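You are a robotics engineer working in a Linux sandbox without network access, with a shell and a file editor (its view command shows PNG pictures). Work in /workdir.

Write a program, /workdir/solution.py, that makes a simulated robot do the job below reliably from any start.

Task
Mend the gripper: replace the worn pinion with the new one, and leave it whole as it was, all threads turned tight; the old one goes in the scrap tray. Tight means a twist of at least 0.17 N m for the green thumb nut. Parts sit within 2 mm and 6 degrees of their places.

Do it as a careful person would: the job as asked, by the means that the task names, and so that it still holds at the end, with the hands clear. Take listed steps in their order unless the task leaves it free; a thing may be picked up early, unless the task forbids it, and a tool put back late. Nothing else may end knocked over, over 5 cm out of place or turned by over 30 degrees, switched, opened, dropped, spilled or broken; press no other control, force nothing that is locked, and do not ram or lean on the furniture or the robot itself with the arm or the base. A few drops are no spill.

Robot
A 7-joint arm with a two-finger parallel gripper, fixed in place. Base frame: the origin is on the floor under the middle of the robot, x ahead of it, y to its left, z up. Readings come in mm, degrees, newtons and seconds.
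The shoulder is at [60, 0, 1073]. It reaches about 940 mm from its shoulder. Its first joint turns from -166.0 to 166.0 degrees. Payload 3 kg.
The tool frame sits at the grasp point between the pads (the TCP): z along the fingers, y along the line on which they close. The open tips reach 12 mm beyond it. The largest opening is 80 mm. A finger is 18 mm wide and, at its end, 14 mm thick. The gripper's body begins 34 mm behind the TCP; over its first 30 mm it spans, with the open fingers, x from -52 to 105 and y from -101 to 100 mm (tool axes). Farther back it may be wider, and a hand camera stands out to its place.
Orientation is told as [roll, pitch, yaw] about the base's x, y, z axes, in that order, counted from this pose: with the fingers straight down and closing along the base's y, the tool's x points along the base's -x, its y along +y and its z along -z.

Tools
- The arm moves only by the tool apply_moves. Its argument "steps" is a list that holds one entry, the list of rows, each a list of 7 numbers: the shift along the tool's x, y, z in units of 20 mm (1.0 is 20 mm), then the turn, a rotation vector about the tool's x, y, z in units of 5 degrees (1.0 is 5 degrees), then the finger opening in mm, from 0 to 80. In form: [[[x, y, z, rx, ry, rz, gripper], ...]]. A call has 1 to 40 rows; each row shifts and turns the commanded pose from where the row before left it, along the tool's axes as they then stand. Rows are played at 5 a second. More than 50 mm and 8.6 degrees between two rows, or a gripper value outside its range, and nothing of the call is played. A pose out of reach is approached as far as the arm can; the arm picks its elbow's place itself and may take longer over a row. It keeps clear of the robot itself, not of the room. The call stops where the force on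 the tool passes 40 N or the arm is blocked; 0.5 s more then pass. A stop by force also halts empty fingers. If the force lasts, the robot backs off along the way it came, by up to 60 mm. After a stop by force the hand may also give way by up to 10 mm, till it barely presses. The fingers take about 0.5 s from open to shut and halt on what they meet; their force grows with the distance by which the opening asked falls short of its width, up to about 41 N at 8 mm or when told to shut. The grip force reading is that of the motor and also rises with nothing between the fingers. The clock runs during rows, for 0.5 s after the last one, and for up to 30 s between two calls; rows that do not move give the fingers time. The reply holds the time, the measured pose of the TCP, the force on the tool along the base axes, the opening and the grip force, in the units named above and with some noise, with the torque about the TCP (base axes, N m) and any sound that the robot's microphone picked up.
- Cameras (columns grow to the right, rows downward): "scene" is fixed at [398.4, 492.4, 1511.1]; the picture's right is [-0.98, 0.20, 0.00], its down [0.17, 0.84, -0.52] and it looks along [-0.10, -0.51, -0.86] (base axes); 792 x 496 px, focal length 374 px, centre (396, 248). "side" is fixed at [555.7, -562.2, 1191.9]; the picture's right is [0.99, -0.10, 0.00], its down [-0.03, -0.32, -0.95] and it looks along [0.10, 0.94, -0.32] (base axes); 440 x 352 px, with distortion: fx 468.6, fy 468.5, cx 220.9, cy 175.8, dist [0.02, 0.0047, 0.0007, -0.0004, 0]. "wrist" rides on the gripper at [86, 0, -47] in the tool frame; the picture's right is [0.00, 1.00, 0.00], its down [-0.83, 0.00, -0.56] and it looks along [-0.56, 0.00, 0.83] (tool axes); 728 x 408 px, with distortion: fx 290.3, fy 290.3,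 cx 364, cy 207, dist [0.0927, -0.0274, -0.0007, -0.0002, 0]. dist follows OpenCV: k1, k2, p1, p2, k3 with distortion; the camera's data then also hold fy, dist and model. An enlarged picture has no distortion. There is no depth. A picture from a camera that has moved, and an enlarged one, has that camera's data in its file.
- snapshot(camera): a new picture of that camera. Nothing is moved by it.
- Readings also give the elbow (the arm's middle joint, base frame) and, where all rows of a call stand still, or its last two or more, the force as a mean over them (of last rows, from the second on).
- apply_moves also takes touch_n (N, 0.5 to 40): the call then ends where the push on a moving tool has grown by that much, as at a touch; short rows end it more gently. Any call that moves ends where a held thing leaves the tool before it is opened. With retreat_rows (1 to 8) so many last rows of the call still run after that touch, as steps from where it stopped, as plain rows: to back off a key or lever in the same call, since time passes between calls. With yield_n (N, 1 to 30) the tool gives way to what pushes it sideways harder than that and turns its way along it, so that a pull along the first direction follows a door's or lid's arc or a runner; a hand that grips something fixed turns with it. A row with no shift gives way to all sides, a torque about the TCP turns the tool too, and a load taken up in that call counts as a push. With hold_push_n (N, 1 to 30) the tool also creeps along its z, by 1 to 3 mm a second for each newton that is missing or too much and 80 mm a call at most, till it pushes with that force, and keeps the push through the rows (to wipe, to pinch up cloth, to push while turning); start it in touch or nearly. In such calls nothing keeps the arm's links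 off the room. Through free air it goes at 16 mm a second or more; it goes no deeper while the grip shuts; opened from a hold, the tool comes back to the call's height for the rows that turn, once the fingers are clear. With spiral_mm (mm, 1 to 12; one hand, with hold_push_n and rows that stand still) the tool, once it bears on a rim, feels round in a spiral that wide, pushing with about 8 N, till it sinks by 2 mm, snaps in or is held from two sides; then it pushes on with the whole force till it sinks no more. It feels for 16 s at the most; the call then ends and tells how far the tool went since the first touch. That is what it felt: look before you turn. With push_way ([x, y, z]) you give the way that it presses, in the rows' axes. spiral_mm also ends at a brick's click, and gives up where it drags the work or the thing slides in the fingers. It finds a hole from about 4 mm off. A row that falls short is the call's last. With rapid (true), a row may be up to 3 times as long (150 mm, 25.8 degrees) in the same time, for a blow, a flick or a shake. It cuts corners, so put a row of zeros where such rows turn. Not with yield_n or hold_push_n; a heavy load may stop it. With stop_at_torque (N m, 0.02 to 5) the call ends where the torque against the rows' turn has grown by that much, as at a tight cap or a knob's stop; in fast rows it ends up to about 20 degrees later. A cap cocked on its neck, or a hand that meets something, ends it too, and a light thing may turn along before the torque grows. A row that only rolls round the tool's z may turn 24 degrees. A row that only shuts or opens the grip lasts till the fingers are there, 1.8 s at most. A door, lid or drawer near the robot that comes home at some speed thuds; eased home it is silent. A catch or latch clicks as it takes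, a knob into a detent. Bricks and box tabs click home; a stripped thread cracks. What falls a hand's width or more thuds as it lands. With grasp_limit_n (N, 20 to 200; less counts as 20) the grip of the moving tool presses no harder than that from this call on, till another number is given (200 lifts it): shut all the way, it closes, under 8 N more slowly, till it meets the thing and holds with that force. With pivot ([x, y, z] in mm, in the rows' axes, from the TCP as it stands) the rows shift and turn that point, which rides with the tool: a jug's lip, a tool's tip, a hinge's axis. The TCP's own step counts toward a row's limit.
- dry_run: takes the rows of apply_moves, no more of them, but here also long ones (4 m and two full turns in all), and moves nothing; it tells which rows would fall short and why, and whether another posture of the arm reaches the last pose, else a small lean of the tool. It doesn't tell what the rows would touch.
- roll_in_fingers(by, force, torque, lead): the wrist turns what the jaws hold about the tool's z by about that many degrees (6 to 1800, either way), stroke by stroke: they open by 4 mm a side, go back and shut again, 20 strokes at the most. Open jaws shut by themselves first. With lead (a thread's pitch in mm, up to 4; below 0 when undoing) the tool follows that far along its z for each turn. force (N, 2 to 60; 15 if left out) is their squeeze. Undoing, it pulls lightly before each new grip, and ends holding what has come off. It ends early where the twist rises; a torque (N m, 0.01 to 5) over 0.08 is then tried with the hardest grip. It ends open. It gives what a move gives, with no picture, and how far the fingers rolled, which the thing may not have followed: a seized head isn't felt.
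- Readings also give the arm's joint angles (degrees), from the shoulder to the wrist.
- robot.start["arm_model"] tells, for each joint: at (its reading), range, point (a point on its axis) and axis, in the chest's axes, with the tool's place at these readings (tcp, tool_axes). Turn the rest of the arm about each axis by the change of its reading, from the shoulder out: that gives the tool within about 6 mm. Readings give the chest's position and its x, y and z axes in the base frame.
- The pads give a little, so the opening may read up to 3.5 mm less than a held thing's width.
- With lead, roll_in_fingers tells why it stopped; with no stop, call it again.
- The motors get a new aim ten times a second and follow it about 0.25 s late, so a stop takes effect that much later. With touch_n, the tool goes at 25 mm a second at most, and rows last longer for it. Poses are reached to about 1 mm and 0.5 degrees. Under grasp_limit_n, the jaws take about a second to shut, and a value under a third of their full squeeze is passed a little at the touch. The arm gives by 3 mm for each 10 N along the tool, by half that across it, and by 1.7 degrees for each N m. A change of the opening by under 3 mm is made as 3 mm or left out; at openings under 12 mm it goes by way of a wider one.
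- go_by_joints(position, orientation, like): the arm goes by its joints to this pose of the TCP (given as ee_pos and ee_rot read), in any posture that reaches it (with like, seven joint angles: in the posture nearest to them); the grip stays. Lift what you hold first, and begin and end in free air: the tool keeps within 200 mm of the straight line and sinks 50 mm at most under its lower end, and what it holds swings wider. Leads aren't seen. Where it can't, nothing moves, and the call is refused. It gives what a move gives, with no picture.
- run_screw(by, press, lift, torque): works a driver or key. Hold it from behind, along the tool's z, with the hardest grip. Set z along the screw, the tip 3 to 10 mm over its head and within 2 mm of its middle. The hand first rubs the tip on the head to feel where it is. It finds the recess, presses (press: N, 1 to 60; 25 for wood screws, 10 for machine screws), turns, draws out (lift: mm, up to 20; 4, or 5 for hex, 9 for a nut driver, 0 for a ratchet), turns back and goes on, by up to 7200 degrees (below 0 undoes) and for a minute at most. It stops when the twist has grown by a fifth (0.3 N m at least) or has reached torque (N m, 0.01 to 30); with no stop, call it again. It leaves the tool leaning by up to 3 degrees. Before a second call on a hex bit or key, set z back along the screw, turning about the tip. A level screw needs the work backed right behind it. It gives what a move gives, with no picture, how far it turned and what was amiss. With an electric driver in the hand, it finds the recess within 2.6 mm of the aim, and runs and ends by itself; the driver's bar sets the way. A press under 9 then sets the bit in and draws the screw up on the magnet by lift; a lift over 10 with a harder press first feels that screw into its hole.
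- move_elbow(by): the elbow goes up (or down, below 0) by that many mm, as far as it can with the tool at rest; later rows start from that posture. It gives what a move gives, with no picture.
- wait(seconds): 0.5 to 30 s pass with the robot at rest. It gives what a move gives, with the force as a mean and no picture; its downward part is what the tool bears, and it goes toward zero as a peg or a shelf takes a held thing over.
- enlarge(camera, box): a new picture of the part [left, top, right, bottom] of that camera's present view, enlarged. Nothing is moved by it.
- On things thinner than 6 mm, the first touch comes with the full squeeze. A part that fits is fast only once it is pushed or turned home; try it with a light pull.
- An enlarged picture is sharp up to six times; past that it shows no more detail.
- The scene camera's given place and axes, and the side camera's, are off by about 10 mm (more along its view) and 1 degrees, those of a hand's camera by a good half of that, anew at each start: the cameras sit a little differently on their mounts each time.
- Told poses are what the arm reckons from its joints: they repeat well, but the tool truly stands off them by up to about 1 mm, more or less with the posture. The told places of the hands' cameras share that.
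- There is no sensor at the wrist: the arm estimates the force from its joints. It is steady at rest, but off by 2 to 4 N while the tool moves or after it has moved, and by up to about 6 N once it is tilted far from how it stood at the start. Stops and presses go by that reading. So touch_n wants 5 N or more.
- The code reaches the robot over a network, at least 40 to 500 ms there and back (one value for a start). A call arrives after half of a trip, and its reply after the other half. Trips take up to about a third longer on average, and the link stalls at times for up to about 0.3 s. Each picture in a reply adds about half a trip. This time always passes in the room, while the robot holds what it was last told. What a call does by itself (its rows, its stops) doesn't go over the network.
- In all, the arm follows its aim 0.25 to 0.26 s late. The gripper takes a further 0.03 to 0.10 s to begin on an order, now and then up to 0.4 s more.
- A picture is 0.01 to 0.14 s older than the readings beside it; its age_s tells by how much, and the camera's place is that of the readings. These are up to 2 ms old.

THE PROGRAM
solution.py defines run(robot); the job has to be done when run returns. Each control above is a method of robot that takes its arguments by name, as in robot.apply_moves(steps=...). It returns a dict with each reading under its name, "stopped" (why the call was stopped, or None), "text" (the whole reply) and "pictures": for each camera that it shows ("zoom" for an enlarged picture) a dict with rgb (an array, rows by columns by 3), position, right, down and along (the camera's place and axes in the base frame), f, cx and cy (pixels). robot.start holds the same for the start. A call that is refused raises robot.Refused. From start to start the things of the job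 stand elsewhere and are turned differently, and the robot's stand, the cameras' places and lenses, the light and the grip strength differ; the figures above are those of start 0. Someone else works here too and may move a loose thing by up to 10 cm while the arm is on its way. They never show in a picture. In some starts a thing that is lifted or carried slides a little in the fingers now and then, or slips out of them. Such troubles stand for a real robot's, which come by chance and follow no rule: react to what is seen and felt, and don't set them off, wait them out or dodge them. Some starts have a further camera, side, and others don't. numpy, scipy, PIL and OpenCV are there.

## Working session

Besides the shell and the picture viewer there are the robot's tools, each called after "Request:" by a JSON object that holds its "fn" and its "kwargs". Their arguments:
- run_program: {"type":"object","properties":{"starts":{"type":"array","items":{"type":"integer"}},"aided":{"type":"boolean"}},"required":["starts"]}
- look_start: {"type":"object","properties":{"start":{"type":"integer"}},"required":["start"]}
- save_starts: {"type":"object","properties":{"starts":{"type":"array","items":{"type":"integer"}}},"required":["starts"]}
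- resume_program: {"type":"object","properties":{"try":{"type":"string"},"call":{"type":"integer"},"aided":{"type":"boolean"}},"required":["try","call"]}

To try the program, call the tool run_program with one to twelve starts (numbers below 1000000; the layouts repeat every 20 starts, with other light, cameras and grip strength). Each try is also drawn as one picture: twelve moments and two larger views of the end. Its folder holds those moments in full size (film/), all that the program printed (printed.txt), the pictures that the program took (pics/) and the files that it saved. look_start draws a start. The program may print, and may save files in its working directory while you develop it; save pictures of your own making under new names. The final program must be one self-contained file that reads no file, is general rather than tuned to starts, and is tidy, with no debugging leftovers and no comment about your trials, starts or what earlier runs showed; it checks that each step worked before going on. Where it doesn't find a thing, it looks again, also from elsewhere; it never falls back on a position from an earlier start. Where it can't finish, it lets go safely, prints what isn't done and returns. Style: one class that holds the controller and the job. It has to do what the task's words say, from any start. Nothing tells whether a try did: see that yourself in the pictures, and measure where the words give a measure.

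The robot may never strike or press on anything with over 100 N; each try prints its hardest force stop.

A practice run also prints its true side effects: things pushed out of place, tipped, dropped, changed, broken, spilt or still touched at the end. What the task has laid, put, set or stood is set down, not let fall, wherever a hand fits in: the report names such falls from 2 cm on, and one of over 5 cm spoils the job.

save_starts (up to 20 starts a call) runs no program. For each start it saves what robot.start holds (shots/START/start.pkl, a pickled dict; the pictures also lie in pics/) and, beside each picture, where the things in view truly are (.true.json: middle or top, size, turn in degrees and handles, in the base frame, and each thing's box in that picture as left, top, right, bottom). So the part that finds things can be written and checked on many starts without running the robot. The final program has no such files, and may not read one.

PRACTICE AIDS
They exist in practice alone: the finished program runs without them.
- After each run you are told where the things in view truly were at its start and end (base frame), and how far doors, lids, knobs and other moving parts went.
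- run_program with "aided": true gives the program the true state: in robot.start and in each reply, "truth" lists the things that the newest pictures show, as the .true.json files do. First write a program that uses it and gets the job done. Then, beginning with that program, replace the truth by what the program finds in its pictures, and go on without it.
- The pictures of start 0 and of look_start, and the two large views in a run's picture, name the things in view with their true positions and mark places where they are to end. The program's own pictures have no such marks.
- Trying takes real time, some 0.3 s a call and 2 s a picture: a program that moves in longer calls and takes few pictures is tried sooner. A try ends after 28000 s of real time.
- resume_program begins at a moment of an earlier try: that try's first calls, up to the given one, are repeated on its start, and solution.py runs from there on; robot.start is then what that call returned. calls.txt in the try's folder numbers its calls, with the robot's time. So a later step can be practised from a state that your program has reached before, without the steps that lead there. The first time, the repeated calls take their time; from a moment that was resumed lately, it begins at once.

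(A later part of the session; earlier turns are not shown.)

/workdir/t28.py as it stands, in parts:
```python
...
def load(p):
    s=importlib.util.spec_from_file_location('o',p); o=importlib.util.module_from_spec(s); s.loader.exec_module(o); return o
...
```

Request:
{"fn": "run_program", "kwargs": {"starts": [4034,4035,4036,4037,4038,4039,4040,4041,4042,4043], "aided": false}}

```text
start 4034: the program ran to its end; ended at 823 s after 350 calls; force stops 0; side effects: none; picture: runs/050_start4034/film.png
truly, at the start (base frame, mm): gripper jaw middle [646.0, 362.0, 811.0], turned -45.0 degrees; gripper jaw middle [620.0, 366.0, 811.0], turned 135.0 degrees; pinion middle [512.0, 305.0, 731.0], turned 157.0 degrees; brass collar middle [633.0, 364.0, 804.0], turned -45.0 degrees; gripper bridge middle [633.0, 364.0, 810.0], turned -45.0 degrees; green thumb nut middle [599.0, 330.0, 822.0], turned -45.0 degrees; green thumb nut middle [667.0, 398.0, 822.0], turned -45.0 degrees; worn pinion middle [633.0, 364.0, 789.0], turned -45.0 degrees; scrap top [803.0, 223.0, 724.0], turned -45.0 degrees
truly, at the end (base frame, mm): gripper jaw middle [646.0, 362.0, 811.0], turned -45.0 degrees; gripper jaw middle [620.0, 366.0, 811.0], turned 135.0 degrees; pinion middle [633.0, 364.0, 789.0], turned -123.0 degrees; brass collar middle [633.0, 364.0, 804.0], turned -34.0 degrees; gripper bridge middle [633.0, 364.0, 810.0], turned -45.0 degrees; green thumb nut middle [599.0, 330.0, 822.0], turned 31.0 degrees; green thumb nut middle [667.0, 398.0, 822.0], turned 161.0 degrees; worn pinion middle [803.0, 225.0, 735.0], turned -108.0 degrees; scrap top [803.0, 223.0, 724.0], turned -45.0 degrees; gripper leaflet middle [830.0, 489.0, 853.0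], turned -33.0 degrees; scrap tray middle [803.0, 223.0, 734.0], turned -45.0 degrees
The gripper is mended.

start 4035: the program ran to its end; ended at 916 s after 384 calls; force stops 0; side effects: none; picture: runs/050_start4035/film.png
truly, at the start (base frame, mm): gripper jaw middle [575.0, 291.0, 811.0], turned -45.0 degrees; gripper jaw middle [549.0, 296.0, 811.0], turned 135.0 degrees; pinion middle [455.0, 175.0, 731.0], turned 8.0 degrees; gripper bridge middle [562.0, 293.0, 810.0], turned -45.0 degrees; green thumb nut middle [528.0, 260.0, 822.0], turned -45.0 degrees; green thumb nut middle [596.0, 327.0, 822.0], turned -45.0 degrees; worn pinion middle [562.0, 293.0, 789.0], turned -45.0 degrees; scrap top [651.0, 350.0, 724.0], turned 149.0 degrees; USB cable connector middle [629.0, -124.0, 723.0], turned -135.0 degrees; USB cable connector middle [704.0, -116.0, 723.0], turned 45.0 degrees; USB cable middle [707.0, -127.0, 722.0]
truly, at the end (base frame, mm): gripper jaw middle [575.0, 291.0, 811.0], turned -45.0 degrees; gripper jaw middle [549.0, 296.0, 811.0], turned 135.0 degrees; pinion middle [562.0, 294.0, 789.0], turned 84.0 degrees; gripper bridge middle [562.0, 294.0, 810.0], turned -45.0 degrees; green thumb nut middle [528.0, 260.0, 822.0], turned 10.0 degrees; green thumb nut middle [596.0, 327.0, 822.0], turned -15.0 degrees; worn pinion middle [665.0, 344.0, 735.0], turned -110.0 degrees; scrap top [652.0, 350.0, 724.0], turned 149.0 degrees; scrap tray middle [652.0, 350.0, 734.0], turned 149.0 degrees; gripper leaflet middle [698.0, 549.0, 853.0], turned -48.0 degrees
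Trouble with the bridge: it slipped out of the fingers.
The gripper is mended.

start 4036: the program ran to its end; ended at 962 s after 438 calls; force stops 0; side effects: none; picture: runs/050_start4036/film.png
truly, at the start (base frame, mm): gripper jaw middle [575.0, 291.0, 811.0], turned -45.0 degrees; gripper jaw middle [549.0, 296.0, 811.0], turned 135.0 degrees; pinion middle [479.0, 323.0, 731.0], turned -115.0 degrees; brass collar middle [562.0, 293.0, 804.0], turned -45.0 degrees; gripper bridge middle [562.0, 293.0, 810.0], turned -45.0 degrees; green thumb nut middle [528.0, 260.0, 822.0], turned -45.0 degrees; green thumb nut middle [596.0, 327.0, 822.0], turned -45.0 degrees; worn pinion middle [562.0, 293.0, 789.0], turned -45.0 degrees; scrap top [732.0, 152.0, 724.0], turned -45.0 degrees; USB cable connector middle [629.0, -124.0, 723.0], turned -135.0 degrees; scrap tray middle [732.0, 152.0, 734.0], turned -45.0 degrees; USB cable connector middle [704.0, -116.0, 723.0], turned 45.0 degrees; USB cable middle [707.0, -127.0, 722.0]
truly, at the end (base frame, mm): gripper jaw middle [575.0, 291.0, 811.0], turned -45.0 degrees; gripper jaw middle [549.0, 296.0, 811.0], turned 135.0 degrees; pinion middle [562.0, 293.0, 789.0], turned 33.0 degrees; brass collar middle [562.0, 293.0, 804.0], turned -87.0 degrees; gripper bridge middle [562.0, 294.0, 810.0], turned -45.0 degrees; green thumb nut middle [528.0, 260.0, 822.0], turned -17.0 degrees; green thumb nut middle [596.0, 327.0, 822.0], turned 0.0 degrees; worn pinion middle [736.0, 150.0, 735.0], turned -109.0 degrees; scrap top [732.0, 152.0, 724.0], turned -45.0 degrees; gripper leaflet middle [733.0, 535.0, 853.0], turned -44.0 degrees; scrap tray middle [732.0, 152.0, 734.0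], turned -45.0 degrees
Trouble with the bridge: it slipped out of the fingers.
The gripper is mended.

start 4037: the program ran to its end; ended at 983 s after 407 calls; force stops 0; side effects: none; picture: runs/050_start4037/film.png
truly, at the start (base frame, mm): gripper jaw middle [717.0, 362.0, 811.0], turned -45.0 degrees; gripper jaw middle [690.0, 367.0, 811.0], turned 135.0 degrees; pinion middle [698.0, 218.0, 731.0], turned -86.0 degrees; gripper bridge middle [704.0, 364.0, 810.0], turned -45.0 degrees; green thumb nut middle [670.0, 330.0, 822.0], turned -45.0 degrees; green thumb nut middle [737.0, 398.0, 822.0], turned -45.0 degrees; worn pinion middle [704.0, 364.0, 789.0], turned -45.0 degrees; scrap top [873.0, 223.0, 724.0], turned -45.0 degrees
truly, at the end (base frame, mm): gripper jaw middle [717.0, 362.0, 811.0], turned -45.0 degrees; gripper jaw middle [690.0, 367.0, 811.0], turned 135.0 degrees; pinion middle [704.0, 365.0, 789.0], turned 7.0 degrees; gripper bridge middle [704.0, 365.0, 810.0], turned -44.0 degrees; green thumb nut middle [670.0, 330.0, 822.0], turned -5.0 degrees; green thumb nut middle [737.0, 398.0, 822.0], turned -41.0 degrees; worn pinion middle [862.0, 223.0, 735.0], turned -130.0 degrees; scrap top [873.0, 223.0, 724.0], turned -45.0 degrees; gripper leaflet middle [931.0, 512.0, 853.0], turned -64.0 degrees; scrap tray middle [873.0, 223.0, 734.0], turned -45.0 degrees
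Trouble with the far nut: it slipped out of the fingers.
The gripper is mended.

start 4038: the program ran to its end; ended at 881 s after 414 calls; force stops 0; side effects: none; picture: runs/050_start4038/film.png
truly, at the start (base frame, mm): gripper jaw middle [611.0, 327.0, 811.0], turned -45.0 degrees; gripper jaw middle [584.0, 331.0, 811.0], turned 135.0 degrees; pinion middle [461.0, 441.0, 731.0], turned -93.0 degrees; brass collar middle [597.0, 329.0, 804.0], turned -45.0 degrees; gripper bridge middle [597.0, 329.0, 810.0], turned -45.0 degrees; green thumb nut middle [564.0, 295.0, 822.0], turned -45.0 degrees; green thumb nut middle [631.0, 363.0, 822.0], turned -45.0 degrees; worn pinion middle [597.0, 329.0, 789.0], turned -45.0 degrees; scrap top [440.0, 279.0, 724.0], turned 17.0 degrees; USB cable connector middle [664.0, -89.0, 723.0], turned -135.0 degrees; scrap tray middle [440.0, 279.0, 734.0], turned 17.0 degrees; USB cable connector middle [740.0, -81.0, 723.0], turned 45.0 degrees; USB cable middle [743.0, -91.0, 722.0]
truly, at the end (base frame, mm): gripper jaw middle [611.0, 327.0, 811.0], turned -45.0 degrees; gripper jaw middle [584.0, 331.0, 811.0], turned 135.0 degrees; pinion middle [597.0, 329.0, 789.0], turned 33.0 degrees; brass collar middle [597.0, 329.0, 804.0], turned 138.0 degrees; gripper bridge middle [597.0, 329.0, 810.0], turned -45.0 degrees; green thumb nut middle [564.0, 295.0, 822.0], turned -10.0 degrees; green thumb nut middle [631.0, 363.0, 822.0], turned 34.0 degrees; worn pinion middle [441.0, 279.0, 735.0], turned -49.0 degrees; scrap top [440.0, 279.0, 724.0], turned 17.0 degrees; scrap tray middle [440.0, 279.0, 734.0], turned 17.0 degrees; gripper leaflet middle [845.0, 469.0, 853.0], turned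 -41.0 degrees
The gripper is mended.

start 4039: the program ran to its end; ended at 792 s after 348 calls; force stops 0; side effects: none; picture: runs/050_start4039/film.png
truly, at the start (base frame, mm): gripper jaw middle [646.0, 433.0, 811.0], turned -45.0 degrees; gripper jaw middle [620.0, 437.0, 811.0], turned 135.0 degrees; pinion middle [524.0, 626.0, 731.0], turned -91.0 degrees; brass collar middle [633.0, 435.0, 804.0], turned -45.0 degrees; gripper bridge middle [633.0, 435.0, 810.0], turned -45.0 degrees; green thumb nut middle [599.0, 401.0, 822.0], turned -45.0 degrees; green thumb nut middle [667.0, 469.0, 822.0], turned -45.0 degrees; worn pinion middle [633.0, 435.0, 789.0], turned -45.0 degrees; scrap top [803.0, 293.0, 724.0], turned -45.0 degrees
truly, at the end (base frame, mm): gripper jaw middle [646.0, 433.0, 811.0], turned -45.0 degrees; gripper jaw middle [620.0, 437.0, 811.0], turned 135.0 degrees; pinion middle [633.0, 435.0, 789.0], turned 57.0 degrees; brass collar middle [633.0, 435.0, 804.0], turned -38.0 degrees; gripper bridge middle [633.0, 435.0, 810.0], turned -45.0 degrees; green thumb nut middle [599.0, 401.0, 822.0], turned -11.0 degrees; green thumb nut middle [667.0, 469.0, 822.0], turned 165.0 degrees; worn pinion middle [799.0, 293.0, 735.0], turned -113.0 degrees; scrap top [803.0, 293.0, 724.0], turned -45.0 degrees; gripper leaflet middle [877.0, 562.0, 853.0], turned -43.0 degrees; scrap tray middle [803.0, 293.0, 734.0], turned -45.0 degrees
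The gripper is mended.

start 4040: the program ran to its end; ended at 869 s after 411 calls; force stops 0; side effects: none; picture: runs/050_start4040/film.png
truly, at the start (base frame, mm): gripper jaw middle [752.0, 327.0, 811.0], turned -45.0 degrees; gripper jaw middle [726.0, 331.0, 811.0], turned 135.0 degrees; pinion middle [619.0, 256.0, 731.0], turned 42.0 degrees; gripper bridge middle [739.0, 329.0, 810.0], turned -45.0 degrees; green thumb nut middle [705.0, 295.0, 822.0], turned -45.0 degrees; green thumb nut middle [773.0, 363.0, 822.0], turned -45.0 degrees; worn pinion middle [739.0, 329.0, 789.0], turned -45.0 degrees; scrap top [909.0, 187.0, 724.0], turned -45.0 degrees
truly, at the end (base frame, mm): gripper jaw middle [752.0, 327.0, 811.0], turned -45.0 degrees; gripper jaw middle [726.0, 331.0, 811.0], turned 135.0 degrees; pinion middle [739.0, 329.0, 789.0], turned 136.0 degrees; gripper bridge middle [740.0, 329.0, 810.0], turned -45.0 degrees; green thumb nut middle [705.0, 295.0, 822.0], turned 18.0 degrees; green thumb nut middle [773.0, 363.0, 822.0], turned -139.0 degrees; worn pinion middle [912.0, 191.0, 735.0], turned -154.0 degrees; scrap top [909.0, 188.0, 724.0], turned -45.0 degrees; gripper leaflet middle [935.0, 566.0, 853.0], turned -61.0 degrees; scrap tray middle [909.0, 188.0, 734.0], turned -45.0 degrees
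Trouble with the far nut: it slipped out of the fingers.
The gripper is mended.

start 4041: the program ran to its end; ended at 771 s after 353 calls; force stops 0; side effects: none; picture: runs/050_start4041/film.png
truly, at the start (base frame, mm): gripper jaw middle [575.0, 220.0, 811.0], turned -45.0 degrees; gripper jaw middle [549.0, 225.0, 811.0], turned 135.0 degrees; pinion middle [436.0, 186.0, 731.0], turned 126.0 degrees; brass collar middle [562.0, 223.0, 804.0], turned -45.0 degrees; gripper bridge middle [562.0, 223.0, 810.0], turned -45.0 degrees; green thumb nut middle [528.0, 189.0, 822.0], turned -45.0 degrees; green thumb nut middle [596.0, 257.0, 822.0], turned -45.0 degrees; worn pinion middle [562.0, 223.0, 789.0], turned -45.0 degrees; scrap top [513.0, 98.0, 724.0], turned 95.0 degrees
truly, at the end (base frame, mm): gripper jaw middle [575.0, 220.0, 811.0], turned -45.0 degrees; gripper jaw middle [549.0, 225.0, 811.0], turned 135.0 degrees; pinion middle [562.0, 223.0, 789.0], turned -121.0 degrees; brass collar middle [562.0, 223.0, 804.0], turned -49.0 degrees; gripper bridge middle [563.0, 223.0, 810.0], turned -45.0 degrees; green thumb nut middle [528.0, 189.0, 822.0], turned 158.0 degrees; green thumb nut middle [596.0, 257.0, 822.0], turned -7.0 degrees; worn pinion middle [515.0, 88.0, 735.0], turned -136.0 degrees; scrap top [513.0, 98.0, 724.0], turned 95.0 degrees; scrap tray middle [513.0, 98.0, 734.0], turned 95.0 degrees; gripper leaflet middle [873.0, 372.0, 853.0], turned -54.0 degrees
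The gripper is mended.

start 4042: the program ran to its end; ended at 789 s after 355 calls; force stops 0; side effects: none; picture: runs/050_start4042/film.png
truly, at the start (base frame, mm): gripper jaw middle [563.0, -251.0, 811.0], turned -90.0 degrees; gripper jaw middle [547.0, -229.0, 811.0], turned 90.0 degrees; pinion middle [648.0, -331.0, 731.0], turned -71.0 degrees; brass collar middle [555.0, -240.0, 804.0], turned -90.0 degrees; gripper bridge middle [555.0, -240.0, 810.0], turned -90.0 degrees; green thumb nut middle [507.0, -240.0, 822.0], turned -90.0 degrees; green thumb nut middle [603.0, -240.0, 822.0], turned -90.0 degrees; worn pinion middle [555.0, -240.0, 789.0], turned -90.0 degrees; scrap top [435.0, -198.0, 724.0], turned 36.0 degrees; scrap tray middle [435.0, -198.0, 734.0], turned 36.0 degrees; gripper leaflet middle [875.0, -261.0, 853.0], turned -98.0 degrees
truly, at the end (base frame, mm): gripper jaw middle [563.0, -251.0, 811.0], turned -90.0 degrees; gripper jaw middle [547.0, -229.0, 811.0], turned 90.0 degrees; pinion middle [555.0, -240.0, 789.0], turned -88.0 degrees; brass collar middle [555.0, -240.0, 804.0], turned -95.0 degrees; gripper bridge middle [555.0, -240.0, 810.0], turned -90.0 degrees; green thumb nut middle [507.0, -240.0, 822.0], turned -55.0 degrees; green thumb nut middle [603.0, -240.0, 822.0], turned -57.0 degrees; worn pinion middle [433.0, -200.0, 735.0], turned -56.0 degrees; scrap top [435.0, -198.0, 724.0], turned 36.0 degrees; scrap tray middle [435.0, -198.0, 734.0], turned 36.0 degrees; gripper leaflet middle [875.0, -261.0, 853.0], turned -98.0 degrees
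The gripper is mended.

start 4043: the program ran to its end; ended at 897 s after 405 calls; force stops 0; side effects: none; picture: runs/050_start4043/film.png
truly, at the start (base frame, mm): gripper jaw middle [575.0, 362.0, 811.0], turned -45.0 degrees; gripper jaw middle [549.0, 366.0, 811.0], turned 135.0 degrees; pinion middle [514.0, 511.0, 731.0], turned 136.0 degrees; gripper bridge middle [562.0, 364.0, 810.0], turned -45.0 degrees; green thumb nut middle [528.0, 330.0, 822.0], turned -45.0 degrees; green thumb nut middle [596.0, 398.0, 822.0], turned -45.0 degrees; worn pinion middle [562.0, 364.0, 789.0], turned -45.0 degrees; scrap top [493.0, 251.0, 724.0], turned 3.0 degrees
truly, at the end (base frame, mm): gripper jaw middle [575.0, 362.0, 811.0], turned -45.0 degrees; gripper jaw middle [549.0, 366.0, 811.0], turned 135.0 degrees; pinion middle [562.0, 364.0, 789.0], turned -70.0 degrees; gripper bridge middle [563.0, 364.0, 810.0], turned -45.0 degrees; green thumb nut middle [528.0, 330.0, 822.0], turned -22.0 degrees; green thumb nut middle [596.0, 398.0, 822.0], turned 167.0 degrees; worn pinion middle [495.0, 252.0, 735.0], turned -84.0 degrees; scrap top [493.0, 251.0, 724.0], turned 3.0 degrees; gripper leaflet middle [648.0, 599.0, 853.0], turned -45.0 degrees; scrap tray middle [493.0, 251.0, 734.0], turned 3.0 degrees
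The gripper is mended.
```

```bash
cd /workdir; cmp main.py solution.py && cmp solution.py runs/050_start4043/solution.py && echo same; grep -nE "open\(|truth|pickle|imwrite" solution.py; python3 - <<'E'
import cv2,glob,numpy as np,json
rows=[]
for s,(x,y) in {4035:(562,293),4037:(704,364),4040:(739,329),4043:(562,364)}.items():
    best=None
    for f in sorted(glob.glob(f'runs/050_start{s}/pics/*_zoom.json')):
        j=json.load(open(f)); p=np.array(j['position'])
        if abs(np.hypot(p[0]-x,p[1]-y)-86)<12 and abs(p[2]-(720+155+47))<2.0: best=f
    print(s,best); rows.append(cv2.resize(cv2.imread(best.replace('.json','.png')),(400,225)))
cv2.imwrite('v.png',np.hstack(rows))
E
```

```text
same
4035 runs/050_start4035/pics/240_zoom.json
4037 runs/050_start4037/pics/302_zoom.json
4040 runs/050_start4040/pics/245_zoom.json
4043 runs/050_start4043/pics/297_zoom.json
```

View /workdir/v.png

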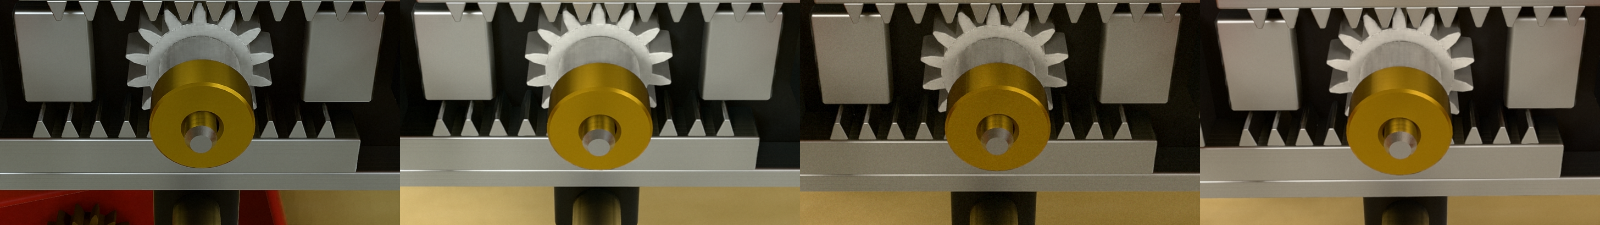

